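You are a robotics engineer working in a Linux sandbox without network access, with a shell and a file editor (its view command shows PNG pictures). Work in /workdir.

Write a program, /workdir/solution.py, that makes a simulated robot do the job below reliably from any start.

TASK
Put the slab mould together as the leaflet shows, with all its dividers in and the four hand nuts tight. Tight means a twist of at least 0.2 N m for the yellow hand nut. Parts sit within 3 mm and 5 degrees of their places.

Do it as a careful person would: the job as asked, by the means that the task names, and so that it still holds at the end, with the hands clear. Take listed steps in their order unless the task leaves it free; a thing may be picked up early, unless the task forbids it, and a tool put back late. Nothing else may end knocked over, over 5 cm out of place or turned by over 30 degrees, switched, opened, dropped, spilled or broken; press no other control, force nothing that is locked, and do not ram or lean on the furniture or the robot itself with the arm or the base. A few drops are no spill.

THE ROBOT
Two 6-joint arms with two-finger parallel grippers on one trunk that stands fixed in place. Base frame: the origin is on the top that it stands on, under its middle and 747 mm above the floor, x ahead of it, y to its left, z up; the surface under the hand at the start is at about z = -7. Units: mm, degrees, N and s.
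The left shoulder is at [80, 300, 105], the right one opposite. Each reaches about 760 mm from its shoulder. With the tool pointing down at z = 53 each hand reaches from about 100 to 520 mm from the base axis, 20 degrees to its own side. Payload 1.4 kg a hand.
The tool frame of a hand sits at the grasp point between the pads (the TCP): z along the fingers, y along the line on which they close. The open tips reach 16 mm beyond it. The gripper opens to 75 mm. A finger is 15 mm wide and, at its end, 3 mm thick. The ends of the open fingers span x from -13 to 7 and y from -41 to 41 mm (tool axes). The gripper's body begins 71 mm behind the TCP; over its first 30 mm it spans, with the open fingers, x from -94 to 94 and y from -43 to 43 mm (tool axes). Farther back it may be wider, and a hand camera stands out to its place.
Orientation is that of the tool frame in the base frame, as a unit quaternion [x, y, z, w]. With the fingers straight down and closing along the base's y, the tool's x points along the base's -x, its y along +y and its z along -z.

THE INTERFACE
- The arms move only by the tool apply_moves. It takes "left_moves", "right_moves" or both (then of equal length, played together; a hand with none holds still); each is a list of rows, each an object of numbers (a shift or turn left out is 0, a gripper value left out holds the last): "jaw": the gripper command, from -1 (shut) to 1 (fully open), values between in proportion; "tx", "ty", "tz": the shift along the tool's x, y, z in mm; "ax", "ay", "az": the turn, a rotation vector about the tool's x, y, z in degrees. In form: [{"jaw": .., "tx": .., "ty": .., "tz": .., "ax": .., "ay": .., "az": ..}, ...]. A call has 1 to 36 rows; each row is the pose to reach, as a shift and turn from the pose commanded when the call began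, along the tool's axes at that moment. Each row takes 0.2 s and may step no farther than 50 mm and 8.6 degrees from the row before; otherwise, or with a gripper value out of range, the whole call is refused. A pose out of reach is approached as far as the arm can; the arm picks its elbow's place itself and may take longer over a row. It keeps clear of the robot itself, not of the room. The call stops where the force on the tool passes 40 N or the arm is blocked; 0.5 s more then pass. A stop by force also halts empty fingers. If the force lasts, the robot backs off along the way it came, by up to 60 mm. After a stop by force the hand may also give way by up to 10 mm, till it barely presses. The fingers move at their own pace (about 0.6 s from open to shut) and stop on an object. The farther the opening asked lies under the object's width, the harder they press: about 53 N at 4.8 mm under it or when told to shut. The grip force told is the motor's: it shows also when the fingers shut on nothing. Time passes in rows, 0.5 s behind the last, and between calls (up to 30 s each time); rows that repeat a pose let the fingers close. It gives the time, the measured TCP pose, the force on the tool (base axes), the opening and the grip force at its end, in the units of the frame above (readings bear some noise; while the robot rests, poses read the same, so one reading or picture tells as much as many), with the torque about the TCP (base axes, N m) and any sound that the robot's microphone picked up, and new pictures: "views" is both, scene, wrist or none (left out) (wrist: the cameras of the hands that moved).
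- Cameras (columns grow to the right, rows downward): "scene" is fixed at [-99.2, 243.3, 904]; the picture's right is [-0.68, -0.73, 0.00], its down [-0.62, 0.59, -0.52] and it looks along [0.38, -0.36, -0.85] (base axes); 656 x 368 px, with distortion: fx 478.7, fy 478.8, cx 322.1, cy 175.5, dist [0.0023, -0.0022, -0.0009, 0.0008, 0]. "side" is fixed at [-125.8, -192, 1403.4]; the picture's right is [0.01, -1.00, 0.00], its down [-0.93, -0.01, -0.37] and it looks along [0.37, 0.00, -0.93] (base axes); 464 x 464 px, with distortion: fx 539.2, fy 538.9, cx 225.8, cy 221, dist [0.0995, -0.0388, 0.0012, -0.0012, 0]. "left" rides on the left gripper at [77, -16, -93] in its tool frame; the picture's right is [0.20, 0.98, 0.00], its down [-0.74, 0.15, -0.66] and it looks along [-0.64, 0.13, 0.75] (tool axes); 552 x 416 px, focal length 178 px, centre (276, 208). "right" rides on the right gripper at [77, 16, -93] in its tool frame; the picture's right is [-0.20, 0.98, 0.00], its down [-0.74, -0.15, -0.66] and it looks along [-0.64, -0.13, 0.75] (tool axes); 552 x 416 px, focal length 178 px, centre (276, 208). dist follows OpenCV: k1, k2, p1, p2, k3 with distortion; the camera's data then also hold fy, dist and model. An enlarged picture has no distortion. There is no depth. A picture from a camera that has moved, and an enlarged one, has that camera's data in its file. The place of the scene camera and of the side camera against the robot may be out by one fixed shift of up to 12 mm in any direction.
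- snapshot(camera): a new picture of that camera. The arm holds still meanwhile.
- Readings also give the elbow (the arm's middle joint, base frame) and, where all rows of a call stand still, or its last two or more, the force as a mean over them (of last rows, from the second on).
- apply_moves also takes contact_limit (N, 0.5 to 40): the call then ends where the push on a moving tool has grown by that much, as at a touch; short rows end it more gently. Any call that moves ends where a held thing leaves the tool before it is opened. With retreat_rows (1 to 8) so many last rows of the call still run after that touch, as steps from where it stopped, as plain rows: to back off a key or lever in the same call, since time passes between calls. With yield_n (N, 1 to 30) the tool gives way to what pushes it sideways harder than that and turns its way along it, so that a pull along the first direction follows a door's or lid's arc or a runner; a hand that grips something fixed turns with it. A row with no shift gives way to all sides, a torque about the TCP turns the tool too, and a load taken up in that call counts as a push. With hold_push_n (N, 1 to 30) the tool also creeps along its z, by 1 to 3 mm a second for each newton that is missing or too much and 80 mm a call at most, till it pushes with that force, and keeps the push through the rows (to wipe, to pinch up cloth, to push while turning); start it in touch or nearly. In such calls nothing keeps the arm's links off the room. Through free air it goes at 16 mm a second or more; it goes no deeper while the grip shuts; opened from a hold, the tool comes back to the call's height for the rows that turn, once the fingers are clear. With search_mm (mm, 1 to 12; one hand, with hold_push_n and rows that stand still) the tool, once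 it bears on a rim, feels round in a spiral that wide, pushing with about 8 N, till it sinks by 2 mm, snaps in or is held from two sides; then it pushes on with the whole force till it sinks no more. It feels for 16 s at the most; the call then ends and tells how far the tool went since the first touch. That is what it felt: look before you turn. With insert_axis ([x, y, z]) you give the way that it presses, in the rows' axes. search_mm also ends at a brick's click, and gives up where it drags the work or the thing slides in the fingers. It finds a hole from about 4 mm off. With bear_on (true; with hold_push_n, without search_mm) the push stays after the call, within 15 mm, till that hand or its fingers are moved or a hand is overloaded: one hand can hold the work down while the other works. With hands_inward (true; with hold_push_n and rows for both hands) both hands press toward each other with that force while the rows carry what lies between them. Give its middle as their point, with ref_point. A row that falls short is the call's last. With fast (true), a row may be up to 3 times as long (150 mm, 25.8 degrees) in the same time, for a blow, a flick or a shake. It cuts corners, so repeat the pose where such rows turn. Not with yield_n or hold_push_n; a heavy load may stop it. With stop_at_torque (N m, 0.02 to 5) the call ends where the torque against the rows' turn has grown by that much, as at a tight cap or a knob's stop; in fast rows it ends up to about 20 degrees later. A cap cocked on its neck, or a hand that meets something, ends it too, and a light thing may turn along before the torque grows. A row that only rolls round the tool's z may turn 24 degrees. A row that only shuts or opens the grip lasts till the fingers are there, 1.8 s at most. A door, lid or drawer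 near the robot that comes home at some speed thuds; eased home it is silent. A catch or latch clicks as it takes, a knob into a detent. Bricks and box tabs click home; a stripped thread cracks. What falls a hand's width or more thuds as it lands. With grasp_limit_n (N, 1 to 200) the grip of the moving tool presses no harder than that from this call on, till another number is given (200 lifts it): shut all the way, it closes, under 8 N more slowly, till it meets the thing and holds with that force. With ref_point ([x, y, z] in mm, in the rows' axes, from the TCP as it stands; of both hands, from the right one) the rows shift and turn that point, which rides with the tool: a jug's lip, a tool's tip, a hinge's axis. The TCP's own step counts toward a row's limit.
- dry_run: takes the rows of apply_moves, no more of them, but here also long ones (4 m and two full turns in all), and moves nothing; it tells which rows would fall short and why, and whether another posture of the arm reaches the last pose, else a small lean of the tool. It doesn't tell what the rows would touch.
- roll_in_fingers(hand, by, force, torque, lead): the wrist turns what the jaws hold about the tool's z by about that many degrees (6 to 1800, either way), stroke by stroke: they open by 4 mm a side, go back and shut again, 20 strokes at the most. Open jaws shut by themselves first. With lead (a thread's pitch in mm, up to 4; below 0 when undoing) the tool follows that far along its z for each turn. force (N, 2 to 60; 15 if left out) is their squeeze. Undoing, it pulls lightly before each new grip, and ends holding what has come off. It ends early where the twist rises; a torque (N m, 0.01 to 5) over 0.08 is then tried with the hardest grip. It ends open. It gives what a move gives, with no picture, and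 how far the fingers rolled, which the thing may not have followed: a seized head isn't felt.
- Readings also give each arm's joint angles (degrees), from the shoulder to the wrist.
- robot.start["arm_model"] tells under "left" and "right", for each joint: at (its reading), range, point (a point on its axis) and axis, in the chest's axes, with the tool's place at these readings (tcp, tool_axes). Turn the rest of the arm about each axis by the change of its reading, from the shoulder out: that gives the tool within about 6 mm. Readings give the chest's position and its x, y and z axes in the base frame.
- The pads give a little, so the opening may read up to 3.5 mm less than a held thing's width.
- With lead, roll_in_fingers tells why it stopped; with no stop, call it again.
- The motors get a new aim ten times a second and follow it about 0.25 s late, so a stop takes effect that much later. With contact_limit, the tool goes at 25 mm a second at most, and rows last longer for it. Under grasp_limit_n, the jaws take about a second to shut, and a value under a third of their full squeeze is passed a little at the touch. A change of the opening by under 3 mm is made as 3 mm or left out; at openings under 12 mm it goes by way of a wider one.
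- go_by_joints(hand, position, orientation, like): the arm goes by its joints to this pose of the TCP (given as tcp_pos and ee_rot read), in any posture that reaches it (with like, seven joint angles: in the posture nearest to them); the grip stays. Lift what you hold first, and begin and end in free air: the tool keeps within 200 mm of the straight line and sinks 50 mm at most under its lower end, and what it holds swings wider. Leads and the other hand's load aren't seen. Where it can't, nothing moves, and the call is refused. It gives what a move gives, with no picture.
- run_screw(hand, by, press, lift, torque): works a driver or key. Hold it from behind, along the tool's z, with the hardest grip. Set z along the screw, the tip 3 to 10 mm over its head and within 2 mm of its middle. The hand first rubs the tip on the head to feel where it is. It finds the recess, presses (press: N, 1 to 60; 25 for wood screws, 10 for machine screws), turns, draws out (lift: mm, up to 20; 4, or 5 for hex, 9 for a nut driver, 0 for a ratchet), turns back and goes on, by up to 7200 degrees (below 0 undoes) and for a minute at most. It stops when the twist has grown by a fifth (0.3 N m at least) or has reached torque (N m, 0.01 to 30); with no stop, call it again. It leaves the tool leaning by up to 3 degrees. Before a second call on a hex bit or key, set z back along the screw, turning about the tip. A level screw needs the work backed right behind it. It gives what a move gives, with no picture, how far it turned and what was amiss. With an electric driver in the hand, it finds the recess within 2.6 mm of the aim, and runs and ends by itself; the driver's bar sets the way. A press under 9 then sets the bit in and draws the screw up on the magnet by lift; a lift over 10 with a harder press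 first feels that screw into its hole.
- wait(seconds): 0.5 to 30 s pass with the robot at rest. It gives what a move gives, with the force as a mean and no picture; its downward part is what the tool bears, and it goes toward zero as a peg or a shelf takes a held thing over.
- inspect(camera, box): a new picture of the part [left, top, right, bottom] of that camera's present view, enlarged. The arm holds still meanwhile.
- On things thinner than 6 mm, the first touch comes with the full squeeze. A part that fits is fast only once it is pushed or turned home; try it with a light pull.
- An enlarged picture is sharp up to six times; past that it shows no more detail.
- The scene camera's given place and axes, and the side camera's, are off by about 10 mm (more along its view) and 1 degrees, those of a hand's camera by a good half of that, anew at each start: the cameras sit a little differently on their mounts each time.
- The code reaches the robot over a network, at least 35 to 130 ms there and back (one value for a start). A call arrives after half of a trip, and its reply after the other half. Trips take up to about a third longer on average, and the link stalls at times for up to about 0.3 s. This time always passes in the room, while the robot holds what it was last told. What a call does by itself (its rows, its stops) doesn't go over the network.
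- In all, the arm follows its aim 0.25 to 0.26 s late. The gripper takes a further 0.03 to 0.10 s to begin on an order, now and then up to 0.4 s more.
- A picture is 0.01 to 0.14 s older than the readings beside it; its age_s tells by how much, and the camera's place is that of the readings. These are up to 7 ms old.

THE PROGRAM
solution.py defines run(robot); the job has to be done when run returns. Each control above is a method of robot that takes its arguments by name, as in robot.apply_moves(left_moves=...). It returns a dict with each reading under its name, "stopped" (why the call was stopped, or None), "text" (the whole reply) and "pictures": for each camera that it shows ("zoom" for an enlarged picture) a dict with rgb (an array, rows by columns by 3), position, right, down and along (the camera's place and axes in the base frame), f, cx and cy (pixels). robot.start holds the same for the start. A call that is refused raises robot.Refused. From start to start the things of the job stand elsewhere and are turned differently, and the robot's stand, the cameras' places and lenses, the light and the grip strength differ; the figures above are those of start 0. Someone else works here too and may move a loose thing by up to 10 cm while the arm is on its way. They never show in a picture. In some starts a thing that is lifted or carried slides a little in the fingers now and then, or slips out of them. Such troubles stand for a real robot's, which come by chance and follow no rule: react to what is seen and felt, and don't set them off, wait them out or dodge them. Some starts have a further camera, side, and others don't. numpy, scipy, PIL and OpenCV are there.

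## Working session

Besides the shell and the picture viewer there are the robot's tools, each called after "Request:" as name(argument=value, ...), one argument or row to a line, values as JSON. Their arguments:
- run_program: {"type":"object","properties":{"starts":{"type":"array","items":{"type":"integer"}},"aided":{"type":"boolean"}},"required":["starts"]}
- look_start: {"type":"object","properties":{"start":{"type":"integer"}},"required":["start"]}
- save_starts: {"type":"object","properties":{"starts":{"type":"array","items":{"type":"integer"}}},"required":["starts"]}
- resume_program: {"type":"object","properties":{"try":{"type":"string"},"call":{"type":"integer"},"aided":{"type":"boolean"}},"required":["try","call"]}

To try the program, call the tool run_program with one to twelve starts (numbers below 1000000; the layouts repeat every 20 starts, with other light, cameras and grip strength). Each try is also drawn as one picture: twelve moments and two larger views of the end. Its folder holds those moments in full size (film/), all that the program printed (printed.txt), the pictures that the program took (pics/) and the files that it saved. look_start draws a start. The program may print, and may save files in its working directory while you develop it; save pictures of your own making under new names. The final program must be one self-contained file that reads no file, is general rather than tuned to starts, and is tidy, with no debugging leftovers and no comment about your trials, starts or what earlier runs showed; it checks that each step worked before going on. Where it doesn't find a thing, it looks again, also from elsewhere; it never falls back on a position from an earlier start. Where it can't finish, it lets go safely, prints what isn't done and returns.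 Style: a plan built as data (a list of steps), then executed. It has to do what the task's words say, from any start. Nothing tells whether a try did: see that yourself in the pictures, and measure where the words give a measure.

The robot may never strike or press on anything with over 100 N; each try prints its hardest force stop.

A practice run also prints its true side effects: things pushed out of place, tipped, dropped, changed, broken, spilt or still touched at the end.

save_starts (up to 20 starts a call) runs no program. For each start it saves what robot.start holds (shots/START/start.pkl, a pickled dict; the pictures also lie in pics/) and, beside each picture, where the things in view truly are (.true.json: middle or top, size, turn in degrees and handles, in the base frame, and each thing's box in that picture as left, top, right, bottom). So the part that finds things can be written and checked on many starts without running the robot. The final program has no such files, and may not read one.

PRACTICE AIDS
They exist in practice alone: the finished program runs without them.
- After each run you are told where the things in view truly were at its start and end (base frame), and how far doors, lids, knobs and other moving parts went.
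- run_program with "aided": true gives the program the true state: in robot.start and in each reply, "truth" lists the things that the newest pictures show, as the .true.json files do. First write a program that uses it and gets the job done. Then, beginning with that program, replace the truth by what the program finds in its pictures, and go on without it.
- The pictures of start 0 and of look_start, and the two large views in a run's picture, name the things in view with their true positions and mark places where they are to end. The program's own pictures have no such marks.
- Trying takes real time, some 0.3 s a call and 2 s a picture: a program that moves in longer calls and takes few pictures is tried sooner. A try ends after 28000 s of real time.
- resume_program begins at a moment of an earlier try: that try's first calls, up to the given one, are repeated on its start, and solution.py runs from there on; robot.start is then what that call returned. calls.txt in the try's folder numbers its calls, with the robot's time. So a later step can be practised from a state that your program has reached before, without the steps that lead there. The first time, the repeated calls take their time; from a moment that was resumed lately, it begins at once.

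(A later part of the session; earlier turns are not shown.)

```bash
cd /workdir && cat src/g_plan.py src/h_bench.py
```

```text
# ---------------------------------------------------------------- choosing grasps and ways

CRUISE = STUD_TOP + 16
# Ways from place to place: their height, how far they bulge outward, and the shares of the way at their corners.
EVEN, SQUARE = np.linspace(0, 1, 7), (0, 0, 0.25, 0.5, 0.75, 1, 1)
DETOURS = [(CRUISE, 0, EVEN), (CRUISE + 20, -50, EVEN), (CRUISE + 10, 60, EVEN), (CRUISE + 30, -110, EVEN),
           (CRUISE, 110, EVEN), (CRUISE + 10, -120, SQUARE)]
PAD_END = np.array([-1.2, 0.0, 7.0])
Hop = namedtuple("Hop", "arm grasp start goal seat")


def box_points(boxes, spacing):
    """Points all over the faces of boxes."""
    points = []
    for box in boxes:
        lines = [np.linspace(a, b, int((b - a) / spacing) + 2) for a, b in box]
        grid = np.stack(np.meshgrid(*lines, indexing="ij"), -1).reshape(-1, 3)
        points.append(grid[((grid == box[:, 0]) | (grid == box[:, 1])).any(1)])
    return np.concatenate(points)


def hull_points(shape, spacing=7.0):
    return box_points([np.c_[shape.low, shape.high]], spacing)


@functools.lru_cache(maxsize=None)
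def hand_points(opening, side):
    return box_points(hand_boxes(opening, side), 9.0)


def open_for(kind):
    return 2 * kind.shape.high[1] + 16


def hover_rise(kind):
    """From a grasp up to where the fingertips are well above the part."""
    return shift(z=kind.shape.high[2] - kind.tips + 14)


class Relief:
    """How high things stand on the table, widened by a small, a middling and a large margin."""

    def __init__(self, ground, bodies):
        tops = np.zeros_like(ground)
        blocks = [apply(b.pose, list(itertools.product(*box))) for b in bodies for box in b.shape.boxes]
        for block in sorted(blocks, key=lambda points: points[:, 2].max()):
            TABLE.paint(tops, block, block[:, 2].max())
        self.close, self.near, self.wide = [cv2.dilate(np.maximum(ground, tops), disc(d)) for d in (4, 12, 20)]

    def admits(self, arm, tool, opening):
        """Whether the hand fits in at this pose."""
        local = hand_points(round(opening), arm.side)
        points = apply(tool, local)
        fingers = local[:, 2] > -48
        floor = np.where(fingers, TABLE.at(self.close, points) + 0.8, TABLE.at(self.near, points) + 5)
        return (points[:, 2] > floor).all()

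    def clearing(self, shape, T):
        """The height at which a part lifted straight up from T is clear of what stands round it."""
        return max(TABLE.at(self.wide, apply(T, hull_points(shape))).max(), T[2, 3]) + 12


def keeps_clear(gaps, allowance, near_ends=True):
    """Whether the gaps along a way stay above zero or else, near its ends, hardly smaller than they are there."""
    return (gaps >= np.where(near_ends, np.minimum(gaps[[0, -1]] - allowance, 0), 0).min(-1)).all()


def route(arm, start, goal, relief, opening, load=None):
    """Postures that lead over everything from one posture to another, or None. The load is in the tool's frame."""
    points = hand_points(round(opening), arm.side)
    points = points if load is None else np.r_[points, load]
    axis = apply(arm.root(arm.errors), arm_root(arm.side))
    ends = []
    for T in arm.tool(np.array([start, goal])):
        x, y, z = apply(T, -HAND) - axis
        heading = np.degrees(np.arctan2(y, x))
        yaw, lean, pitch = Rotation.from_matrix(T[:3, :3]).as_euler("ZXY", degrees=True)
        ends.append([heading, np.hypot(x, y), z, wrap(yaw - heading), wrap(180 - pitch), lean])
    out, up = np.array(list(itertools.product(range(-250, 130, 10), range(-90, 1, 6)))).T
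    for height, bulge, shares in DETOURS:
        vias = []
        for share, aside in zip(shares, bulge * np.array([0, 0.8, 1, 1, 1, 0.8, 0])):
            heading, radius, z, yaw, tilt, lean = np.array(ends).T @ (1 - share, share)
            outward = rot((0, 0, heading))[:, 0]
            T = tool_pose(axis + radius * outward + (0, 0, z), heading + yaw, tilt, lean) @ shift(*HAND)
            rise = max(height - apply(T, points)[:, 2].min(), 0)
            near = np.repeat(T[None], len(out), 0)
            near[:, :3, 3] += (out + aside)[:, None] * outward
            near[:, 2, 3] += rise + up
            q = arm.joints_for(near)
            free = leeway(q)
            vias.append(q[np.argmin(np.abs(out) + 3 * np.abs(up) + 1e4 * (free < 0.5) + 30 * (free < 3))])
        if (leeway(np.array(vias)) < 0.5).any():
            continue
        way = np.array([start, *arm.steps([start, *vias, goal], 12, 4)])
        tools = arm.tool(way)
        moved = np.array([apply(T, points) for T in tools])
        near_ends = norm(tools[:, None, :2, 3] - tools[[0, -1], :2, 3], axis=2) < 40
        over = [(moved[..., 2] - TABLE.at(heights, moved)).min(1) - 8 for heights in (relief.wide, relief.close)]
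        gaps = [room_to_robot(way) - 10]
        if load is not None:
            gaps.append(room_to_robot(way, np.c_[load * (1, arm.side, 1), np.zeros(len(load))]))
        if all(keeps_clear(gap, 1, near_ends) for gap in over) and all(keeps_clear(gap, 3) for gap in gaps):
            return [*vias, goal]
    return None


def grasps_of(kind):
    """The tool's poses in the part's frame, each with a cost that prefers upright grasps near the middle."""
    tip = np.array(list(itertools.product((-8, 8), [0], [16])))
    round_part = kind.shape is NUT
    for along, yaw, tilt in itertools.product(kind.holds, range(0, 360, min(kind.period, 180)),
                                              (0, 7, -10, 15, 22, 30, -20, 37) + (43,) * round_part):
        T = tool_pose((-along, 0, 0), 0, tilt) @ shift(*-PAD_END * round_part)
        lowest = min(apply(T, tip)[:, 2].min(), apply(T, hand_points(0, 1))[:, 2].min())
        cost = (abs(tilt - 4) / 14) ** 2 + abs(along - kind.holds[0]) / 40
        yield turn(z=yaw) @ shift(z=kind.tips - lowest) @ T, cost


def skews_of(kind):
    """Leans and turns, in the part's frame, with which a part that is hard to get at may be taken all the same."""
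    for lean in (0, 6, 12):
        rise = (open_for(kind) / 2 + 3) * np.sin(np.radians(lean))
        for toward in range(0, 360, min(kind.period, 180) if lean else 360):
            for yaw in (0, 20, -20) if kind.shape is NUT else (0, 8, -8):
                yield (shift(z=kind.tips + rise) @ turn(z=yaw + toward) @ turn(x=lean) @ turn(z=-toward)
                       @ shift(z=-kind.tips))


def dislike_of(tools, tried):
    """A cost for tool poses that are like those that have been tried in vain."""
    return sum(5 * np.exp(-np.square((tools - tool) * (2.5, 2.5, 2.5, 0.008)).sum((-2, -1))) for tool in tried)


class Mover:
    """Plans how parts of one kind get into their seats: by which arm and grasp, and where they are regrasped."""

    REGRASP = 8.0

    def __init__(self, arms, kind, relief, tried):
        self.kind, self.relief, self.tried = kind, relief, tried
        grasps, costs = map(np.array, zip(*grasps_of(kind)))
        self.arms, self.grasps, self.grasp_costs = arms, grasps, costs

    def lifted(self, T):
        return shift(z=self.relief.clearing(self.kind.shape, T) - T[2, 3]) @ T

    def choice(self, index):
        return self.arms[index // len(self.grasps)], self.grasps[index % len(self.grasps)]

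    def postures(self, places):
        """The joint angles for each row of places, each place in it, and each arm and grasp."""
        tools = np.array(places)[:, :, None] @ self.grasps
        return np.concatenate([arm.joints_for(tools) for arm in self.arms], 2)

    def costs(self, places):
        """For each place and each arm and grasp, the cost of handling the part there; infinite if out of reach."""
        q = self.postures([[shift(z=-4) @ T, hover_rise(self.kind) @ T, self.lifted(T)] for T in places])
        free = leeway(q).min(1)
        costs = np.tile(self.grasp_costs + dislike_of(np.array(places)[:, None] @ self.grasps, self.tried), 2)
        return np.where(free > 0.5, costs + 6 / np.maximum(free, 0.5) + 25 / reach_left(q).min(1), np.inf)

    def first_turn_costs(self, places):
        """A nut has to be given its first turn with the grasp that brings it."""
        q = self.postures([T @ hinge(2, np.arange(0, -201, -20), (0, 0, z)) for T in places for z in (3, 26)])
        free = (leeway(q) > 1.5).reshape(len(places), 2, *q.shape[1:3]).all(1)
        return np.select([free[:, :count].all(1) for count in (11, 7, 4)], (0, 3, 7), np.inf)

    def plan(self, starts, goals, stops=()):
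        """The cheapest chain of hops to one of the (pose, seat) goals, with its cost.

        It begins at the first of the starts that allows one. From any but the very first, the part is regrasped.
        """
        places = [starts[0], *(T for T, _ in goals), *stops]
        costs = np.concatenate([self.costs(places[i:i + 100]) for i in range(0, len(places), 100)])
        seats = [None, *(seat for _, seat in goals), *[None] * len(stops)]
        is_goal = np.array([seat is not None for seat in seats])
        if self.kind.shape is NUT:
            costs[is_goal] += self.first_turn_costs(np.array(places)[is_goal])
        for start in starts:
            places[0], costs[0] = start, self.costs([start])
            failures = Counter()
            for _ in range(400):
                total, chain = self.cheapest(costs, is_goal, start is starts[0])
                if not chain:
                    break
                blocked = self.first_block(places, chain, failures)
                if blocked is None:
                    return total, [Hop(*self.choice(grasp), places[a], places[b], seats[b]) for a, grasp, b in chain]
                costs[blocked] = np.inf
        return np.inf, None

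    def cheapest(self, costs, is_goal, may_go_straight):
        """The cheapest chain of (place, grasp, next place) from place 0, with up to three regrasps."""
        # to_go[n][place, grasp]: what is left to pay on putting the part there, with n regrasps allowed.
        to_go = [np.where(is_goal[:, None], costs, np.inf)]
        for _ in range(3):
            onward = (costs + to_go[-1].min(0)).min(1, keepdims=True)
            onward[0] = np.inf
            to_go.append(np.where(is_goal[:, None], costs, costs + self.REGRASP + onward))
        if not may_go_straight:
            to_go[-1][is_goal] = np.inf
        total, chain, here = (costs[0] + to_go[-1].min(0)).min(), [], 0
        while total < np.inf and not is_goal[here]:
            table = to_go.pop()
            grasp = int((costs[here] + table.min(0)).argmin())
            chain.append((here, grasp, int(table[:, grasp].argmin())))
            here = chain[-1][2]
        return total, chain

    def first_block(self, places, chain, failures):
        """A place and grasp in the chain for which there is no room, or from which no way leads on."""
        opening = open_for(self.kind)
        for begin, index, end in chain:
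            arm, grasp = self.choice(index)
            for place in (begin, end):
                if not self.relief.admits(arm, places[place] @ grasp, opening):
                    return place, index
        for begin, index, end in chain:
            arm, grasp = self.choice(index)
            a, b = [arm.joints_for(self.lifted(places[place]) @ grasp) for place in (begin, end)]
            if not route(arm, a, b, self.relief, opening - 16, apply(inv(grasp), hull_points(self.kind.shape))):
                failures[begin, index] += 1
                return end if failures[begin, index] < 8 else begin, index
        return None


# ---------------------------------------------------------------- what is known of the bench

# Postures that hide different parts of the table from the fixed cameras, and how well the plate has to show.
PLATE_SEARCH = [([-75, 36, 52, 85, 90, 0], 0.55), (PARKED, 0.5), ([40, -30, 115, 85, 90, 0], 0.45),
                ([0, 20, 70, 85, 90, 0], 0.4), ([-95, 36, 52, 85, 90, 0], 0.3)]
SURVEY = [*([heading, -22, 112, 85, 90, 0] for heading in (-75, -25, 25, 75)),
          *([heading, 22, 68, 85, 90, 0] for heading in (70, 42, 14, -14, -42, -70))]
MAST_FOOT = 56.0
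SEATED_WITHIN = 2.8


def drawn_in(q):
    """A posture of the same heading and roll, with the hand high and near the shoulder."""
    return np.r_[q[0], -10, 100, 85, 90, q[5]]


def end_offsets(shape, T):
    """Where a part's two lower ends are, counted from where they belong; T is its pose against its seat."""
    ends = np.outer((1, -1), (0 if shape is NUT else shape.high[0], 0, 0))
    return apply(T, ends) - ends


def is_seated(shape, T):
    return np.abs(end_offsets(shape, T)).max() < SEATED_WITHIN and T[2, 2] > 0.99


class Bench:
    def __init__(self, robot):
        self.link = Link(robot)
        self.arms = [Arm(self.link, name) for name in SIDES]
        self.plate = None
        self.seated = {}
        self.loose = []
        self.rack_slots = []
        self.ground = self.bare = None
        self.camera_shifts = {}
        self.tried = []
        self.hold = None

    def mould(self):
        """The plate and what has been seated on it, in the mould's frame."""
        return [Body(PLATE, HERE), *self.seated.values()]

    def bodies(self, without=None):
        return [*(Body(b.shape, self.plate @ b.pose) for b in self.mould()), Body(STUD_SET, self.plate),
                *(part for part in self.loose if part is not without)]

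    def relief(self, without=None):
        return Relief(self.ground, self.bodies(without))

    def free_seats(self, kind):
        return [i for i in range(len(kind.seats)) if (kind.name, i) not in self.seated]

    def travel(self, arm, goal, load=None, carried_part=None):
        """Takes an arm to a posture, with the other arm out of its way."""
        for other in self.arms:
            if other is not arm and goal is not PARKED:
                self.park(other)
        leg = functools.partial(route, arm, relief=self.relief(carried_part), opening=max(arm.jaw, arm.opening()), load=load)
        start = arm.aimed_joints()
        for stops in ([], [drawn_in(goal)], [drawn_in(start)], [drawn_in(start), drawn_in(goal)]):
            legs = [leg(a, b) for a, b in zip([start, *stops], [*stops, goal])]
            if all(legs):
                return arm.swing(*sum(legs, []))
        raise Trouble(f"no clear way for the {arm.name} arm")

    def park(self, arm):
        q = arm.aimed_joints()
        if np.abs(q - PARKED).max() < 2:
            return
        if self.ground is None or arm.tool()[2, 3] > CRUISE + 25:
            arm.swing(drawn_in(q), PARKED)
        else:
            self.travel(arm, PARKED)

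    def learn(self):
        """Finds the plate and learns from it how each arm's readings err."""
        for posture, least_support in PLATE_SEARCH:
            for arm in self.arms:
                arm.swing(posture)
            self.plate = find_plate(self.link, least_support)
            if self.plate is not None:
                break
        else:
            raise Trouble("the base plate is not to be seen")
        for arm in self.arms:
            self.park(arm)
        for arm in self.arms:
            arm.forget()
            learn_arm(arm, self.plate)
            self.park(arm)

    def survey(self, aside=0.0):
        """Looks the whole table over with both hands' cameras."""
        views = []
        for arm in self.arms:
            self.park(arm)
        for arm in self.arms:
            arm.jaw = 14.0
            for posture in SURVEY:
                arm.swing(np.add(posture, (aside, 0, 0, 0, 0, 0)))
                views += arm.look(AHEAD)
            self.park(arm)
        self.locate_mould(views)
        self.loose = []
        self.look_in_seats(views)
        self.read_survey(views)

    def locate_mould(self, views):
        for guess in mould_guesses(views, self.mould(), self.plate):
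            near = best_views(views, Body(PLATE, guess), 4)
            fits = [fit_pose([view], self.mould(), guess, resting_cov(view, guess, 4, 1.5)) for view in near]
            best = max(fits, key=lambda fit: fit.count)
            if best.support > 0.6:
                fit = fit_pose(near, self.mould(), standing(best.pose, 0), spread(2, 2, 1, 0.3, 0.3, 1), search=0)
                note("! mould at", best.support, fit.support, untwist(inv(self.plate) @ fit.pose))
                self.plate = standing(fit.pose, 0)
                return
        raise Trouble("the mould is not to be seen")

    def look_in_seats(self, views):
        """Finds parts that were let go in the seats that are to be filled next; one that is not home counts as loose."""
        kind = next((kind for kind in KINDS.values() if self.free_seats(kind)), None)
        if kind is None:
            return
        views = screened(best_views(views, Body(PLATE, self.plate), 8), [])
        for view in views:
            fit = fit_pose([view], self.mould(), self.plate, resting_cov(view, self.plate, 1, 0.3))
            view.pose = self.plate @ inv(fit.pose) @ view.pose
        views = screened(views, self.bodies())
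        doubt = spread(1, 1, 3, 3, 3, 15) if kind.shape is NUT else spread(1, 1, 4, 1, 3, 0.5)
        for index in self.free_seats(kind):
            seat = kind.seats[index] @ shift(z=THREAD_START * (kind.shape is NUT))
            fit = max((fit_pose(views, [Body(kind.shape, HERE)], self.plate @ seat @ shift(z=z), doubt, len(views))
                       for z in np.arange(0, kind.entry - seat[2, 3], 8)), key=lambda fit: fit.support)
            note("! in seat", kind.name, index, fit.support, fit.count, untwist(inv(self.plate @ seat) @ fit.pose))
            if fit.support > 0.6 and fit.count > 60:
                off = inv(self.plate @ seat) @ fit.pose
                if is_seated(kind.shape, off):
                    self.seated[kind.name, index] = Body(kind.shape, seat @ turn(z=yaw_of(off) * (kind.shape is NUT)))
                else:
                    self.loose.append(Part(kind, fit.pose))

    def read_survey(self, views):
        top = top_view(views, 4.0)
        foot_line = find_leaflet(screened(views, self.bodies()), top, self.plate)
        x, y, _ = np.moveaxis(apply(inv(foot_line), TABLE.points(0)), -1, 0)
        leaflet = (x > -2) & (np.abs(y) < LEAFLET_HALF + 2)
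        for kind in KINDS.values():
            missing = len(self.free_seats(kind)) - sum(part.kind is kind for part in self.loose)
            if missing:
                self.loose += find_parts(views, kind, ~leaflet, self.bodies())[:missing]
        self.rack_slots = self.rack_slots or [part.pose for part in self.loose if part.shape.high[1] < 3]
        racks = find_racks(top * ~leaflet[..., None], self.plate, self.loose)
        self.ground = np.maximum(RACK_TOP * racks, leaflet * np.minimum(LEAFLET_SLOPE * (x + 4), LEAFLET_TOP))
        self.ground = self.ground.astype(np.float32)
        feet = [apply(arm.root(arm.errors), arm_root(arm.side))[:2] for arm in self.arms]
        self.ground[norm(TABLE.xy - np.mean(feet, 0) + (60, 0), axis=2) < MAST_FOOT] = MAST_FOOT
        grey = coloured(top, "white") & (np.abs(top.max(2) - 1) < 0.45)
        self.bare = (grey & ~beyond_sides(top, self.plate)).astype(np.uint8)
        self.ground[beyond_far_edge(self.bare * ~leaflet.any(0))] = LEAFLET_TOP
        for foot in feet:
            self.bare[(np.abs(TABLE.xy - foot) < (55, 125)).all(2)] = 0
        for part in self.loose:
            if part.pose[2, 3] == 0:
                TABLE.paint(self.bare, apply(part.pose, corners(part.shape, 12)), 1)

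    def onlookers(self, arm, plate, screens):
        """Close views from the fixed cameras and the other hand, placed so that the mould shows at this pose."""
        other, = (a for a in self.arms if a is not arm)
        scope = apply(self.plate, np.r_[corners(PLATE), corners(STUD_SET) + (0, 0, 50)])
        views = []
        for camera in (*self.link.fixed_cameras, other.name):
            wide = other.view() if camera == other.name else self.link.view(camera)
            box = box_round(wide, scope, 6)
            if (box[2:] - box[:2]).min() < 20:
                continue
            if camera == other.name:
                view, = screened([other.view(box)], other.bodies()[:2])
                cov = resting_cov(view, self.plate, 2, 0.5)
            else:
                view = self.link.view(camera, box)
                view.screens = other.bodies()
                view.pose = self.camera_shifts.get(camera, HERE) @ view.pose
                doubt = 0.3 if camera in self.camera_shifts else 1.0
                cov = carried(inv(self.plate) @ view.pose, spread(12, 12, 18, 1, 1, 1) * doubt ** 2)
            hidden, = screened([view], [*arm.bodies(), *screens, Body(STUD_SET, self.plate)])
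            fit = fit_pose([hidden], self.mould(), self.plate, cov)
            note("mould:" + camera, [hidden], self.mould(), fit, untwist(inv(self.plate) @ fit.pose))
            if fit.support > 0.5 and fit.count > 200:
                self.camera_shifts[camera] = self.plate @ inv(fit.pose) @ self.camera_shifts.get(camera, HERE)
                view.pose = plate @ inv(fit.pose) @ view.pose
                views += screened([view], arm.bodies())
        return views

    def stops(self, part, relief):
        """Places where a part may be put down to be grasped anew."""
        shape = part.shape
        if shape.high[1] < 3:
            return [T @ turn(z=yaw) for T in self.rack_slots for yaw in (0, 180)
                    if not any(norm(p.pose[:2, 3] - T[:2, 3]) < 20 for p in self.loose if p is not part)]
        turns = range(0, 360, 60 if shape is NUT else 15)
        rim = box_points([[*np.c_[shape.low - 12, shape.high + 12][:2], (0, 0)]] * np.ones(1), 9)
        free = (relief.wide == 0) & (cv2.morphologyEx(self.bare, cv2.MORPH_CLOSE, disc(16)) > 0)
        cells = TABLE.xy[::15, ::15][free[::15, ::15] & (np.abs(TABLE.xy[::15, ::15, 0] - 330) < 220)]
        places = [shift(*xy) @ turn(z=yaw_of(self.plate) + yaw) for xy in cells for yaw in turns]
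        places = [T for T in places if TABLE.at(free, apply(T, rim)).all()]
        for x, y, yaw in itertools.product((-40, 0, 40), (-30, 0, 30), turns):
            T = self.plate @ shift(x, y, PLATE_TOP) @ turn(z=yaw)
            if TABLE.at(relief.wide, apply(T, rim)).max() < PLATE_TOP + 1:
                places.append(T)
        return places

    def choose(self, kind):
        """The part to fetch next and its first hop, chosen so that the parts left over still reach their seats."""
        parts, seats = [p for p in self.loose if p.kind is kind], self.free_seats(kind)
        if not parts:
            raise Trouble(f"no loose {kind.name} is to be seen")
        yaws = range(0, 360, 15 if kind.shape is NUT else kind.period)
        goals = {seat: [(self.plate @ kind.seats[seat] @ turn(z=yaw), seat) for yaw in yaws] for seat in seats}
        movers = {part: Mover(self.arms, kind, self.relief(part), self.tried) for part in parts}
        direct = {(part, seat): movers[part].plan([part.pose], goals[seat]) for part in parts for seat in seats}
        pairs = min((list(zip(parts, order)) for order in itertools.permutations(seats, len(parts))),
                    key=lambda pairs: sum(min(direct[pair][0], 3 * Mover.REGRASP) for pair in pairs))
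        plans = [(*direct[pair], pair[0]) for pair in pairs]
        if min(cost for cost, *_ in plans) > 2 * Mover.REGRASP:
            for part, mover in movers.items():
                starts = [part.pose @ skew for skew in skews_of(kind)] if part.pose[2, 3] == 0 else [part.pose]
                plans.append((*mover.plan(starts, sum(goals.values(), []), self.stops(part, mover.relief)), part))
        _, hops, part = min(plans, key=lambda plan: plan[0])
        if not hops:
            raise Trouble(f"no way was found to bring a {kind.name} to its seat")
        return part, hops
```

```bash
cd /workdir && cat src/i_handle.py src/j_nuts.py src/k_run.py
```

```text
# ---------------------------------------------------------------- picking up and putting in

def close_up(shape):
    return FINGERTIPS if shape is NUT else AHEAD


def sight(bench, arm, shape, guess, doubt):
    """Sees a part and the mould in the same pictures, so that the arm's errors drop out.

    Gives the mould's pose and the part's fit. The guess is a function of the mould's pose.
    """
    part = Body(shape, guess(bench.plate))
    views = arm.look(close_up(shape))
    hidden = screened(views, [part, Body(STUD_SET, bench.plate)])
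    mould = fit_pose(hidden, bench.mould(), bench.plate, resting_cov(views[0], bench.plate, 1.5, 0.4))
    note("mould", hidden, bench.mould(), mould, untwist(inv(bench.plate) @ mould.pose))
    if mould.support < 0.45:
        raise Trouble("the mould is not where it was")
    views = screened(views + bench.onlookers(arm, mould.pose, [part]),
                     [Body(b.shape, mould.pose @ b.pose) for b in bench.mould()])
    fit = fit_pose(views, [Body(shape, HERE)], guess(mould.pose), doubt, search=len(views))
    note("sight", views, [Body(shape, HERE)], fit, untwist(inv(guess(mould.pose)) @ fit.pose))
    bench.plate = standing(between(bench.plate, mould.pose, 0.2), 0)
    return mould.pose, fit


class Hold:
    """A part in a hand."""

    def __init__(self, bench, arm, part, grasp, in_tool):
        self.bench, self.arm, self.part, self.grasp = bench, arm, part, grasp
        self.in_tool = self.clamped(in_tool)
        self.plate = bench.plate

    def clamped(self, in_tool):
        """The nearest pose in which the part lies flat between the pads."""
        free = pose(tool_pose((0, 0, 0), yaw_of(self.grasp @ turn(z=90)) - 90)[:3, :3])
        off = untwist(inv(free) @ self.grasp @ in_tool @ free) * (1, 0, 1, 0, 1, 0)
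        return inv(self.grasp) @ free @ twist(off) @ inv(free)

    def pose(self):
        return self.arm.tool() @ self.in_tool

    def tool_for(self, T, rise=0.0):
        return T @ shift(z=rise) @ inv(self.in_tool)

    def gripped(self):
        width = 2 * self.part.shape.high[1]
        return max(width - 4.5, 0.6) < self.arm.opening() < width + 3.5

    def check_grip(self):
        if not self.gripped():
            raise Slipped(f"the {self.part.kind.name} is not between the fingers")

    def sight(self):
        """Sees anew how the part sits in the fingers and where the mould is."""
        self.check_grip()
        tool, guess = self.arm.tool(), self.clamped(self.in_tool)
        doubt = carried(inv(guess) @ shift(z=7), spread(3, 0.5, 3, 0.3, 4, 0.3))
        self.plate, fit = sight(self.bench, self.arm, self.part.shape, lambda _: tool @ guess, doubt)
        note("held", fit.support, untwist(self.grasp @ inv(tool) @ fit.pose))
        if fit.support < 0.45:
            raise Trouble(f"the {self.part.kind.name} can't be made out in the fingers")
        self.in_tool = inv(tool) @ fit.pose

    def ends(self, seat):
        return end_offsets(self.part.shape, inv(self.plate @ seat) @ self.pose())


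def see_part(bench, arm, part):
    """Where a standing part appears from the hand's present place; its distance follows from its level."""
    views = screened(arm.look(close_up(part.shape)), bench.bodies(part))
    for mm, degrees in ((3, 1.5), (9, 15 if part.shape is NUT else 4)):
        fit = fit_pose(views, [Body(part.shape, HERE)], part.pose, resting_cov(views[0], part.pose, mm, degrees))
        note("part", views, [Body(part.shape, HERE)], fit, untwist(inv(part.pose) @ fit.pose))
        if fit.support > 0.7 if part.shape is NUT else fit.support > 0.55 and norm((fit.pose - part.pose)[:3, 3]) < 14:
            break
    else:
        raise Trouble(f"the {part.kind.name} is not where it was")
    top = fit.pose @ shift(z=part.shape.high[2])
    ray = top[:3, 3] - views[0].pose[:3, 3]
    top[:3, 3] += 0.7 * (part.pose[2, 3] - fit.pose[2, 3]) * ray / ray[2]
    level = standing(part.pose, part.pose[2, 3])
    return standing(top, top[2, 3]) @ inv(level) @ part.pose @ shift(z=-part.shape.high[2])


def pick(bench, part, hop):
    """Takes a part up. Gives the hold, or None if, seen from close by, the part is out of this grasp's reach."""
    arm, kind, skew = hop.arm, part.kind, inv(part.pose) @ hop.start
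    grasp = skew @ hop.grasp
    arm.jaw = open_for(kind)
    bench.travel(arm, arm.joints_for(hover_rise(kind) @ part.pose @ grasp))
    for _ in range(3):
        seen = see_part(bench, arm, part)
        moved = norm((seen - part.pose)[:2, 3])
        part.pose = shift(z=part.pose[2, 3] - seen[2, 3]) @ seen
        if leeway(arm.joints_for(np.array([seen, hover_rise(kind) @ seen]) @ grasp)).min() < -0.5:
            return None
        arm.slide(hover_rise(kind) @ seen @ grasp)
        if moved < 6:
            break
    arm.slide(shift(z=3) @ seen @ grasp)
    if arm.settle(seen @ grasp, 1.2, 2) > 4 and arm.settle(seen @ grasp, 3, 3) > 5:
        raise Trouble(f"something keeps the fingers from the {kind.name}")
    bench.hold = hold = Hold(bench, arm, part, hop.grasp, inv(arm.tool()) @ seen @ skew)
    arm.grip(0)
    note("gripped", arm.opening(), untwist(hop.grasp @ hold.in_tool))
    hold.check_grip()
    lift(hold)
    return hold


def lift(hold):
    here = hold.pose()
    clear = hold.bench.relief(hold.part).clearing(hold.part.shape, standing(here, hold.part.pose[2, 3]))
    hold.arm.slide(shift(z=max(clear - here[2, 3], 0)) @ hold.arm.tool(), mm=10)
    hold.check_grip()


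def carry(hold, goal):
    """Brings the held part over its goal, clear of what stands round it."""
    bench, arm, part = hold.bench, hold.arm, hold.part
    rise = bench.relief(part).clearing(part.shape, goal) - goal[2, 3]
    posture = arm.joints_for(hold.tool_for(goal, rise))
    if slack(posture) < -3:
        raise Trouble(f"the {part.kind.name} sits in the fingers so that it can't reach its goal")
    bench.travel(arm, np.clip(posture, JOINT_LOW, JOINT_HIGH), apply(hold.in_tool, hull_points(part.shape)), part)
    hold.check_grip()


def release(hold):
    arm, kind = hold.arm, hold.part.kind
    here = arm.relax()
    arm.grip(open_for(kind) - 4)
    hold.bench.hold = None
    arm.slide(hover_rise(kind) @ here)


def shake(way, degrees):
    return way + np.outer((-1.0) ** np.arange(len(way)), DITHER[0]) * degrees / DITHER[0, 0]


def feel_in(hold, goal, top, bottom, sway):
    """Lowers the held part from one height over its goal to another, swaying so that its ends find their way in."""
    share = np.linspace(0, 1, 30)
    fade = sway * np.minimum(1, 5 * np.minimum(share + 0.1, 1 - share))
    x, y, yaw = fade * np.sin(2 * np.pi * np.outer((3, 7, 5), share))
    yaw *= np.degrees(0.7 / hold.part.shape.high[0])
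    places = hinge(2, yaw, np.c_[x, y, top + (bottom - top) * share])
    way = hold.arm.line(*hold.tool_for(goal @ places))
    hold.arm.follow([*shake(way, 0.3), way[-1]])


def enter(hold, seat, sway, bias):
    """Lines the held part up over its seat and starts it in. Tells whether both its ends went in."""
    arm, mouth = hold.arm, hold.part.kind.entry - seat[2, 3]
    arm.settle(hold.tool_for(hold.plate @ seat, mouth + 5), 0.8, 2)
    hold.sight()
    note("lined up", hold.ends(seat).ravel())
    feel_in(hold, hold.plate @ seat @ shift(*bias), mouth + 2, mouth - 8, sway)
    hold.sight()
    note("at mouth", (hold.ends(seat) - (0, 0, mouth)).ravel(), arm.read("wrist_force"))
    return hold.ends(seat)[:, 2].max() < mouth - 3.5


def shows_seated(bench, arm, shape, seat, least_support):
    doubt = spread(1, 1, 1, 3, 3, 5) if shape is NUT else spread(0.5, 0.5, 0.5, 0.5, 0.2, 0.3)
    plate, fit = sight(bench, arm, shape, lambda mould: mould @ seat, doubt)
    note("left", end_offsets(shape, inv(plate @ seat) @ fit.pose).ravel())
    return fit.support > least_support and is_seated(shape, inv(plate @ seat) @ fit.pose)


def push_home(hold, seat):
    """Lowers the part, shaking it gently, till it goes no deeper. Tells whether it is seated."""
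    arm = hold.arm
    before, height = np.inf, hold.ends(seat)[:, 2].mean()
    while height < before - 1.5:
        way = arm.line(hold.tool_for(hold.plate @ seat, max(height - 12, -5)), mm=1.2)
        arm.follow([*shake(np.r_[way, [way[-1]] * 3], 0.35), way[-1]])
        hold.check_grip()
        before, height = height, hold.ends(seat)[:, 2].mean()
        note("down", hold.ends(seat).ravel(), arm.read("wrist_force"))
    felt_home = np.abs(hold.ends(seat)).max() < SEATED_WITHIN
    hold.sight()
    note("end", hold.ends(seat).ravel())
    return (np.abs(hold.ends(seat)).max() < SEATED_WITHIN + 0.4
            or felt_home and shows_seated(hold.bench, arm, hold.part.shape, seat, 0.65))


def insert(hold, seat):
    hold.sight()
    for sway, answer in ((0.7, 0), (0.7, 0), (1.0, 0.6), (0.4, 0), (1.2, 0.4), (0.7, 0.8), (1.8, 0)):
        bias = -answer * np.clip(hold.ends(seat).mean(0)[:2], -2.5, 2.5)
        if enter(hold, seat, sway, bias) and (push_home(hold, seat) or push_home(hold, seat)):
            return
    raise Trouble(f"the {hold.part.kind.name} does not go into its seat")


def set_down(hold, goal):
    arm = hold.arm
    rise = RACK_TOP - RACK_FLOOR + 2 if goal[2, 3] == RACK_FLOOR else 8
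    arm.settle(hold.tool_for(goal, rise), 1.0, 2)
    feel_in(hold, goal, rise, -4, 0.1 * rise - 0.8)
    note("set down", untwist(inv(goal) @ hold.pose()))
    if hold.pose()[2, 3] < goal[2, 3] - 0.8:
        feel_in(hold, goal, -4, -12, 0)
        if hold.pose()[2, 3] < goal[2, 3] - 6:
            raise Trouble(f"nothing bears the {hold.part.kind.name} where it was to be put down")
    hold.part.pose = standing(hold.pose(), goal[2, 3])


def confirm_seated(bench, hop, part, seat):
    """Makes sure that a part that has been let go is in its seat, and counts it to the mould."""
    if not shows_seated(bench, hop.arm, part.shape, seat, 0.45):
        raise Trouble(f"the {part.kind.name} does not show in its seat")
    bench.loose.remove(part)
    bench.seated[part.kind.name, hop.seat] = Body(part.shape, seat)


def fetch(bench, kind):
    """Brings a part over a free seat, regrasping it on the way if need be. Gives the hold and the last hop."""
    for _ in range(8):
        part, (hop, *_) = bench.choose(kind)
        note("hop", kind.name, hop.arm.name, untwist(hop.grasp @ turn(y=180)), hop.seat, hop.goal[:3, 3])
        bench.tried += [hop.start @ hop.grasp, hop.goal @ hop.grasp]
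        hold = pick(bench, part, hop)
        if hold is None:
            continue
        carry(hold, hop.goal)
        if hop.seat is not None:
            return hold, hop
        set_down(hold, hop.goal)
        release(hold)
    raise Trouble(f"the {kind.name} gets no nearer to its seat")


def fit_part(bench, kind):
    """Puts one more wall, divider or bar into its seat."""
    hold, hop = fetch(bench, kind)
    seat = inv(bench.plate) @ hop.goal
    insert(hold, seat)
    release(hold)
    confirm_seated(bench, hop, hold.part, seat)


# ---------------------------------------------------------------- the hand nuts

HAND_NUT = KINDS["hand nut"]
RUNNING_GRIP, SNUG_TWIST, FINAL_TWIST = 15, 0.15, 0.38


def arc(first, last, step):
    return np.linspace(first, last, int(abs(last - first) / step) + 2)[1:]


def find_stud(hold, seat):
    """Lowers the held nut where its stud is seen, and then round that spot, till it sinks onto the stud."""
    arm, mouth = hold.arm, STUD_TOP - seat[2, 3]
    hold.sight()
    for radius, count in ((0, 1), (0, 1), (1.8, 6), (3.4, 12)):
        arm.settle(hold.tool_for(hold.plate @ seat, mouth + 4), 0.8, 2)
        hold.sight()
        note("lined up", hold.ends(seat).ravel())
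        for angle in np.arange(count) * 360 / count:
            spot = hold.plate @ seat @ shift(*radius * rot((0, 0, angle))[:, 0])
            if radius:
                arm.settle(hold.tool_for(spot, mouth + 4), 0.8, 1)
            feel_in(hold, spot, mouth + 2, THREAD_START - 3, 0.5)
            note("at mouth", (hold.ends(seat) - (0, 0, mouth)).ravel(), arm.read("wrist_force"))
            x, y, z = hold.ends(seat).mean(0)
            if np.hypot(x, y) < 5 and z < THREAD_START + 1.7:
                hold.plate = hold.plate @ seat @ shift(0.5 * x, 0.5 * y) @ inv(seat)
                return z
    raise Trouble("the hand nut does not go onto its stud")


def start_nut(bench, kind):
    """Puts one more nut on its stud and gives it a first turn."""
    hold, hop = fetch(bench, kind)
    arm, seat = hop.arm, inv(bench.plate) @ hop.goal
    z = find_stud(hold, seat)
    places = hold.plate @ seat @ hinge(2, arc(0, -230, 7))
    reach = leeway(arm.joints_for(np.array([hold.tool_for(places, rise) for rise in (0, 26)]))).min(0)
    places = places[:max(1, np.argmin(np.r_[reach > 1, False]))]
    bench.hold = None  # from its first turn on, the nut belongs to the mould and must not be lifted again
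    arm.send(forward(arm.side, arm.joints_for(hold.tool_for(places, z - 3.5)) + arm.trim))
    turned = turn(z=yaw_of(inv(hold.plate @ seat) @ hold.pose()))
    note("! turned", len(places) * 7, z, (inv(places[-1]) @ hold.pose())[:3, 3], arm.twist_on(places[-1]))
    release(hold)
    confirm_seated(bench, hop, hold.part, seat @ turned @ shift(z=THREAD_START))


class Spanner:
    """A hand that turns a nut on its stud, stroke by stroke. Turns are counted about the seat's z axis."""

    def __init__(self, bench, index):
        self.bench, self.seat = bench, HAND_NUT.seats[index]
        self.place = bench.plate @ self.seat
        self.nut = inv(self.seat) @ bench.seated.pop((HAND_NUT.name, index)).pose
        self.arm, self.grasp, self.first, self.last = self.best_stroke()
        bench.tried.append(self.tool_at(self.first))

    def best_stroke(self):
        yaws = np.arange(0, 360, 5)
        places = np.array([self.place @ hinge(2, yaws, (0, 0, z)) for z in (0, 30)])
        options = []
        for arm, (grasp, cost) in itertools.product(self.bench.arms, grasps_of(HAND_NUT._replace(period=360))):
            q = arm.joints_for(places @ grasp)
            free = np.fmin(leeway(q), reach_left(q) / 4).min(0)
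            for span in (180, 120, 60):
                least = ndimage.minimum_filter1d(free, span // 5 + 5, mode="wrap")
                middle = yaws[least.argmax()]
                if least.max() > 1:
                    first, last = middle + span / 2, middle - span / 2
                    dislike = dislike_of(self.place @ turn(z=first) @ grasp, self.bench.tried)
                    options.append((cost + dislike + 6 / least.max() + 900 / span, arm, grasp, first, last))
        relief = self.bench.relief()
        for _, arm, grasp, first, last in sorted(options, key=lambda option: option[0]):
            if all(relief.admits(arm, self.place @ turn(z=yaw) @ grasp, open_for(HAND_NUT))
                   for yaw in arc(first + 20, last, 10)):
                return arm, grasp, first, last
        raise Trouble("no hand can turn a nut on this stud")

    def tool_at(self, yaw, rise=0.0):
        return self.place @ hinge(2, yaw, (0, 0, self.nut[2, 3] / 2 + rise)) @ self.grasp

    def turned(self):
        middle = (self.first + self.last) / 2
        return middle + wrap(yaw_of(inv(self.place) @ self.arm.tool() @ inv(self.grasp)) - middle)

    def look(self):
        plate, fit = sight(self.bench, self.arm, NUT, lambda mould: mould @ self.seat @ self.nut,
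                           spread(0.4, 0.4, 2.5, 1, 1, 12))
        if fit.support < 0.5:
            raise Trouble("the hand nut is not on its stud")
        self.place = plate @ self.seat
        off = inv(self.place) @ fit.pose
        self.nut = shift(z=max(off[2, 3], 0)) @ turn(z=yaw_of(off))
        note("nut", fit.support, off[:3, 3], off[:2, 2] * 57)

    def turn_to(self, yaw, step, rise=0.0, rest=0, **options):
        yaws = np.r_[arc(self.turned(), yaw, step), [yaw] * rest]
        stop = self.arm.send(forward(self.arm.side, self.arm.joints_for(self.tool_at(yaws, rise))), **options)
        if stop and "torque" not in stop:
            raise Trouble(stop)
        return stop

    def take(self, force):
        """Swings the open hand back and shuts it between the nut's lobes."""
        self.turn_to(self.first + 10 - (self.first + 10 - yaw_of(self.nut)) % 60, 18, fast=True)
        if not 21 < self.arm.grip(0, force) < 29:
            raise Slipped("the hand nut is not between the fingers")

    def let_go(self):
        self.nut = shift(z=self.nut[2, 3]) @ turn(z=self.turned())
        self.arm.relax()
        self.arm.grip(open_for(HAND_NUT))

    def run_down(self):
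        """One light stroke. Tells whether the nut began to bear."""
        self.take(RUNNING_GRIP)
        push = 2.5 * (self.nut[2, 3] > THREAD_START - 1.5)
        snug = self.turn_to(self.last, 7, -push, stop_at_torque=SNUG_TWIST)
        note("stroke", self.turned() - self.first, self.arm.twist_on(self.place), self.arm.opening())
        self.let_go()
        return bool(snug)

    def draw_up(self):
        """One slow stroke with the full grip, which ends once the nut is tight. Gives the last twist."""
        self.take(200)
        twists = [0.0]
        for yaw in arc(self.turned(), self.last, 4):
            self.arm.follow(self.arm.joints_for(self.tool_at([yaw] * 3)))
            twists.append(self.arm.twist_on(self.place))
            if min(twists[-2:]) > FINAL_TWIST or twists[-1] > 1.25 * FINAL_TWIST:
                break
        note("! draw", np.array(twists[1:]), self.turned() - yaw)
        self.let_go()
        return twists[-1]

    def close_in(self):
        self.look()
        yaw = self.turned()
        self.arm.slide(self.tool_at(yaw, 27), self.tool_at(yaw))

    def tighten(self):
        arm = self.arm
        arm.jaw = open_for(HAND_NUT)
        self.bench.travel(arm, arm.joints_for(self.tool_at(self.first, 27)))
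        self.close_in()
        snug, slips = self.nut[2, 3] < 1.5, 0
        for stroke in range(1, 4500 // int(self.first - self.last)):
            try:
                if snug:
                    twist_now = self.draw_up()
                    if twist_now > FINAL_TWIST:
                        break
                    snug = twist_now > SNUG_TWIST
                else:
                    snug = self.run_down()
            except Slipped:
                note("! slipped")
                slips += 1
                if slips > 2:
                    raise
                arm.slide(shift(z=27) @ arm.relax())
                arm.grip(open_for(HAND_NUT))
                self.close_in()
            if snug or stroke % 4 == 0:
                self.look()
        else:
            raise Trouble("the hand nut does not get tight")
        arm.slide(self.tool_at(self.turned(), 27))
        self.look()
        note("! tight", self.nut[2, 3], stroke)
        if self.nut[2, 3] > SEATED_WITHIN:
            raise Trouble("the hand nut is stuck above the clamp bar")


def tighten_nut(bench, index):
    spanner = Spanner(bench, index)
    note("hop tighten nut", spanner.arm.name, untwist(spanner.grasp @ turn(y=180)), spanner.first - spanner.last)
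    try:
        spanner.tighten()
    finally:
        bench.seated[HAND_NUT.name, index] = Body(NUT, spanner.seat @ spanner.nut)


# ---------------------------------------------------------------- the plan

Step = namedtuple("Step", "words action arguments")
TRIES = 5


def put_in(bench, kind, count):
    """Sees to it that so many parts of this kind are in."""
    if len(kind.seats) - len(bench.free_seats(kind)) < count:
        (start_nut if kind is HAND_NUT else fit_part)(bench, kind)


def hands_clear(bench):
    for arm in bench.arms:
        bench.park(arm)


PLAN = [
    Step("find the base plate and learn the arms' errors", Bench.learn, ()),
    Step("find the parts", Bench.survey, ()),
    *(Step(f"put in {kind.name} {n + 1}", put_in, (kind, n + 1))
      for kind in KINDS.values() for n in range(len(kind.seats))),
    *(Step(f"tighten hand nut {n + 1}", tighten_nut, (n,)) for n in (0, 3, 1, 2)),
    *(Step(f"check that hand nut {n + 1} is still tight", tighten_nut, (n,)) for n in (2, 3, 0, 1)),
    Step("take the hands away", hands_clear, ()),
]


def put_back(hold):
    """Returns a held part to where it was taken from; failing that, lowers it onto what lies beneath."""
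    try:
        lift(hold)
        carry(hold, hold.part.pose)
        set_down(hold, hold.part.pose)
    except Trouble:
        if hold.gripped():
            drop = np.arange(5, hold.pose()[2, 3] + 10, 5)
            hold.arm.send([shift(z=-z) @ hold.arm.aim for z in drop], contact_limit=6)
    release(hold)


def let_go(bench):
    """Leaves both hands empty and out of the way."""
    if bench.hold and bench.hold.gripped():
        with contextlib.suppress(Trouble):
            put_back(bench.hold)
    bench.hold = None
    for arm in bench.arms:
        with contextlib.suppress(Trouble):
            arm.back_off(CRUISE + 30)
        with contextlib.suppress(Trouble):
            bench.park(arm)


def carry_out(bench, step):
    """Does a step; after a trouble it lets go, looks the table over again and tries anew."""
    bench.tried = []
    for attempt in range(TRIES):
        try:
            if attempt and bench.ground is not None:
                bench.survey(aside=7.0 * attempt - 17)
            step.action(bench, *step.arguments)
            dump(bench, step.words)
            return True
        except Trouble as trouble:
            print(f"{step.words}: {trouble}")
            note("! TROUBLE", bench.link.readings["time"], trouble)
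            let_go(bench)
    return False


def run(robot):
    bench = Bench(robot)
    for done, step in enumerate(PLAN):
        if not carry_out(bench, step):
            print("Not done: " + "; ".join(left.words for left in PLAN[done:]) + ".")
            return
    print("The slab mould is together and its four hand nuts are tight.")
```

```bash
cd /workdir && cat dev/build.py dev/rec.py dev/m2.py dev/m4.py && rm -f tmp/bench_*.pkl && python3 dev/build.py dev/m2.py && python3 -c "import solution" && df -h . | tail -1 && du -sh runs
```

```text
import sys,glob
s=''.join(open(f).read() for f in sorted(glob.glob('/workdir/src/[a-y]_*.py')))
if len(sys.argv)>1:
    s=s.replace('\ndef run(robot):','\ndef real_run(robot):')+open('/workdir/dev/rec.py').read()+''.join(open(a).read() if a.endswith('.py') else a+'\n' for a in sys.argv[1:])
compile(s,'solution.py','exec');open('/workdir/solution.py','w').write(s);print(len(s.split('\n')),'lines')

# ======== DEV ONLY ========
import pickle as _pk, time as _time, traceback as _tb
np.set_printoptions(suppress=True,precision=2,linewidth=170)
class Rec:
    def __init__(s,robot):
        s.robot=robot;s.start=robot.start;s.Refused=robot.Refused;s.log=[];s.t0=_time.time()
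        s.first=s.strip(robot.start)
    def strip(s,r):
        o=dict(r)
        if r.get('pictures'):o['pictures']={c:{k:v for k,v in p.items() if k!='rgb'} for c,p in r['pictures'].items()}
        return o
    def __getattr__(s,name):
        def f(**k):
            try:r=getattr(s.robot,name)(**k)
            except s.robot.Refused as e:
                s.log.append((name,k,{'refused':str(e)}));print('#',len(s.log),'REFUSED',e);raise
            s.log.append((name,k,s.strip(r)))
            if name not in('snapshot','inspect'):
                ex=[l for l in r['text'].split('\n') if not l.startswith(('left_','right_','chest','time','truth','head')) and 'joints allow' not in l]
                if ex:note('#',r.get('time'),ex)
            return r
        return f
    def save(s):
        _pk.dump((s.first,s.log),open('log.pkl','wb'));_pk.dump(FITS,open('fits.pkl','wb'));print('real s',round(_time.time()-s.t0),'cpu',round(_time.process_time()),'calls',len(s.log))
def run(robot):
    global REC
    REC=Rec(robot)
    try: dev_main(REC)
    except Exception: print(_tb.format_exc()[-330:]);LOGF.write('0 trace '+_tb.format_exc().replace('\n',' | ')+'\n');LOGF.flush()
    finally: REC.save()
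_View_init=View.__init__
def _vi(s,p):_View_init(s,p);s.call=len(REC.log)-1
View.__init__=_vi
def _shape(sh):
    for k in ('PLATE','STUD_SET','LONG_WALL','SHORT_WALL','LONG_DIVIDER','SHORT_DIVIDER','CLAMP_BAR','NUT'):
        if globals()[k] is sh:return k
    return sh.boxes
def note(*a):
    o=[];imgs=B=None
    for x in a:
        if isinstance(x,Fit):o.append(f'sup {x.support:.2f} n {x.count}'+(f' sd {np.sqrt(np.diag(x.cov))}' if not a[0].startswith('mould') else ''));FITS.append((len(REC.log),a[0],x.pose,imgs,B))
        elif isinstance(x,list) and x and isinstance(x[0],View):imgs=[(v.call,v.pose,[(_shape(s.shape),s.pose) for s in v.screens]) for v in x]
        elif isinstance(x,list) and x and isinstance(x[0],Body):B=[(_shape(s.shape),s.pose) for s in x]
        else:o.append(str(np.round(x,2)) if isinstance(x,(float,np.ndarray)) else str(x))
    LOGF.write(' '.join([str(len(REC.log)),*o]).replace('\n','')+'\n');LOGF.flush()
LOGF=open('notes.txt','w')
FITS=[]
def dump(b,tag):
    if b.ground is None:return
    d=dict(camera_shifts=b.camera_shifts,fixed=b.link.fixed_cameras,plate=b.plate,seated={k:v.pose for k,v in b.seated.items()},loose=[(p.kind.name,p.pose) for p in b.loose],rack_slots=b.rack_slots,ground=b.ground.astype(np.float16),bare=b.bare,
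      arms=[{k:v for k,v in a.__dict__.items() if k!='link'} for a in b.arms])
    import gzip;_pk.dump(d,gzip.open(f'state_{len(REC.log)}.gz','wb'));_pk.dump(FITS,open('fits.pkl','wb'));note('=== STATE',tag,b.link.readings['time'])
def restore(robot,path):
    import gzip;d=_pk.load(gzip.open(path));b=Bench.__new__(Bench);b.link=Link.__new__(Link);b.link.robot=robot;b.link.readings=dict(robot.start);b.link.fixed_cameras=d.get('fixed',['scene']);b.arms=[]
    b.link.act('wait',seconds=.5)
    for x in d['arms']:a=Arm.__new__(Arm);a.__dict__.update(x);a.link=b.link;a.cast=x['cast'] if 'cast' in x else np.median(x['greys'],0);b.arms.append(a)
    b.plate=d['plate'];b.seated={k:Body(KINDS[k[0]].shape,v) for k,v in d['seated'].items()};b.loose=[Part(KINDS[n],p) for n,p in d['loose']]
    b.rack_slots=d['rack_slots'];b.ground=d['ground'].astype(np.float32);b.bare=d['bare'];b.tried=[];b.camera_shifts=d.get('camera_shifts',{});b.hold=None;return b
def dev_main(robot):
    if 'STATE' not in globals():return real_run(robot)
    b=restore(robot,STATE)
    for step in PLAN[2+len(b.seated):]:
        if not carry_out(b,step):break
RNG=None
def drop_on_way(hold,goal,share=None):
    """Carries the part a random share of its way and opens the fingers there."""
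    arm=hold.arm;real=arm.follow
    def cut_short(postures,**k):
        n=max(2,int(len(postures)*(share or RNG.uniform(.12,.92))));real(postures[:n]);arm.jaw=arm.opening()+12
        try:real(postures[n:n+2])
        except Trouble:pass
        note('! dropped',hold.part.kind.name,hold.pose()[:3,3]);raise Slipped('dropped on purpose')
    arm.follow=cut_short
    try:real_carry(hold,goal)
    finally:del arm.follow
real_carry=carry
def seed(robot):
    global RNG
    RNG=np.random.default_rng(int(abs(sum(robot.start['left_tcp_pos'])*10+robot.start['right_tcp_pos'][0]*1000)))
def dev_main(robot):
    seed(robot);b=Bench(robot);k=RNG.choice([0,1,2,3,4,4,4,4])
    for step in PLAN[:2+k]:
        if not carry_out(b,step):return
    names=['long wall' if k<2 else 'short wall']*int(k<4)+['long divider','short divider','clamp bar','hand nut','hand nut']
    for name in names:
        try:
            part,(hop,*_)=b.choose(KINDS[name]);hold=pick(b,part,hop);b.loose.remove(part);drop_on_way(hold,hop.goal)
        except Trouble as t:
            note('!',t);b.hold=None;let_go(b)
        if name in('long divider',):b.survey();dump(b,'first')
    b.survey();dump(b,'second')
2440 lines
/dev/vda        252G   14G   68G  17% /
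13G	runs
```

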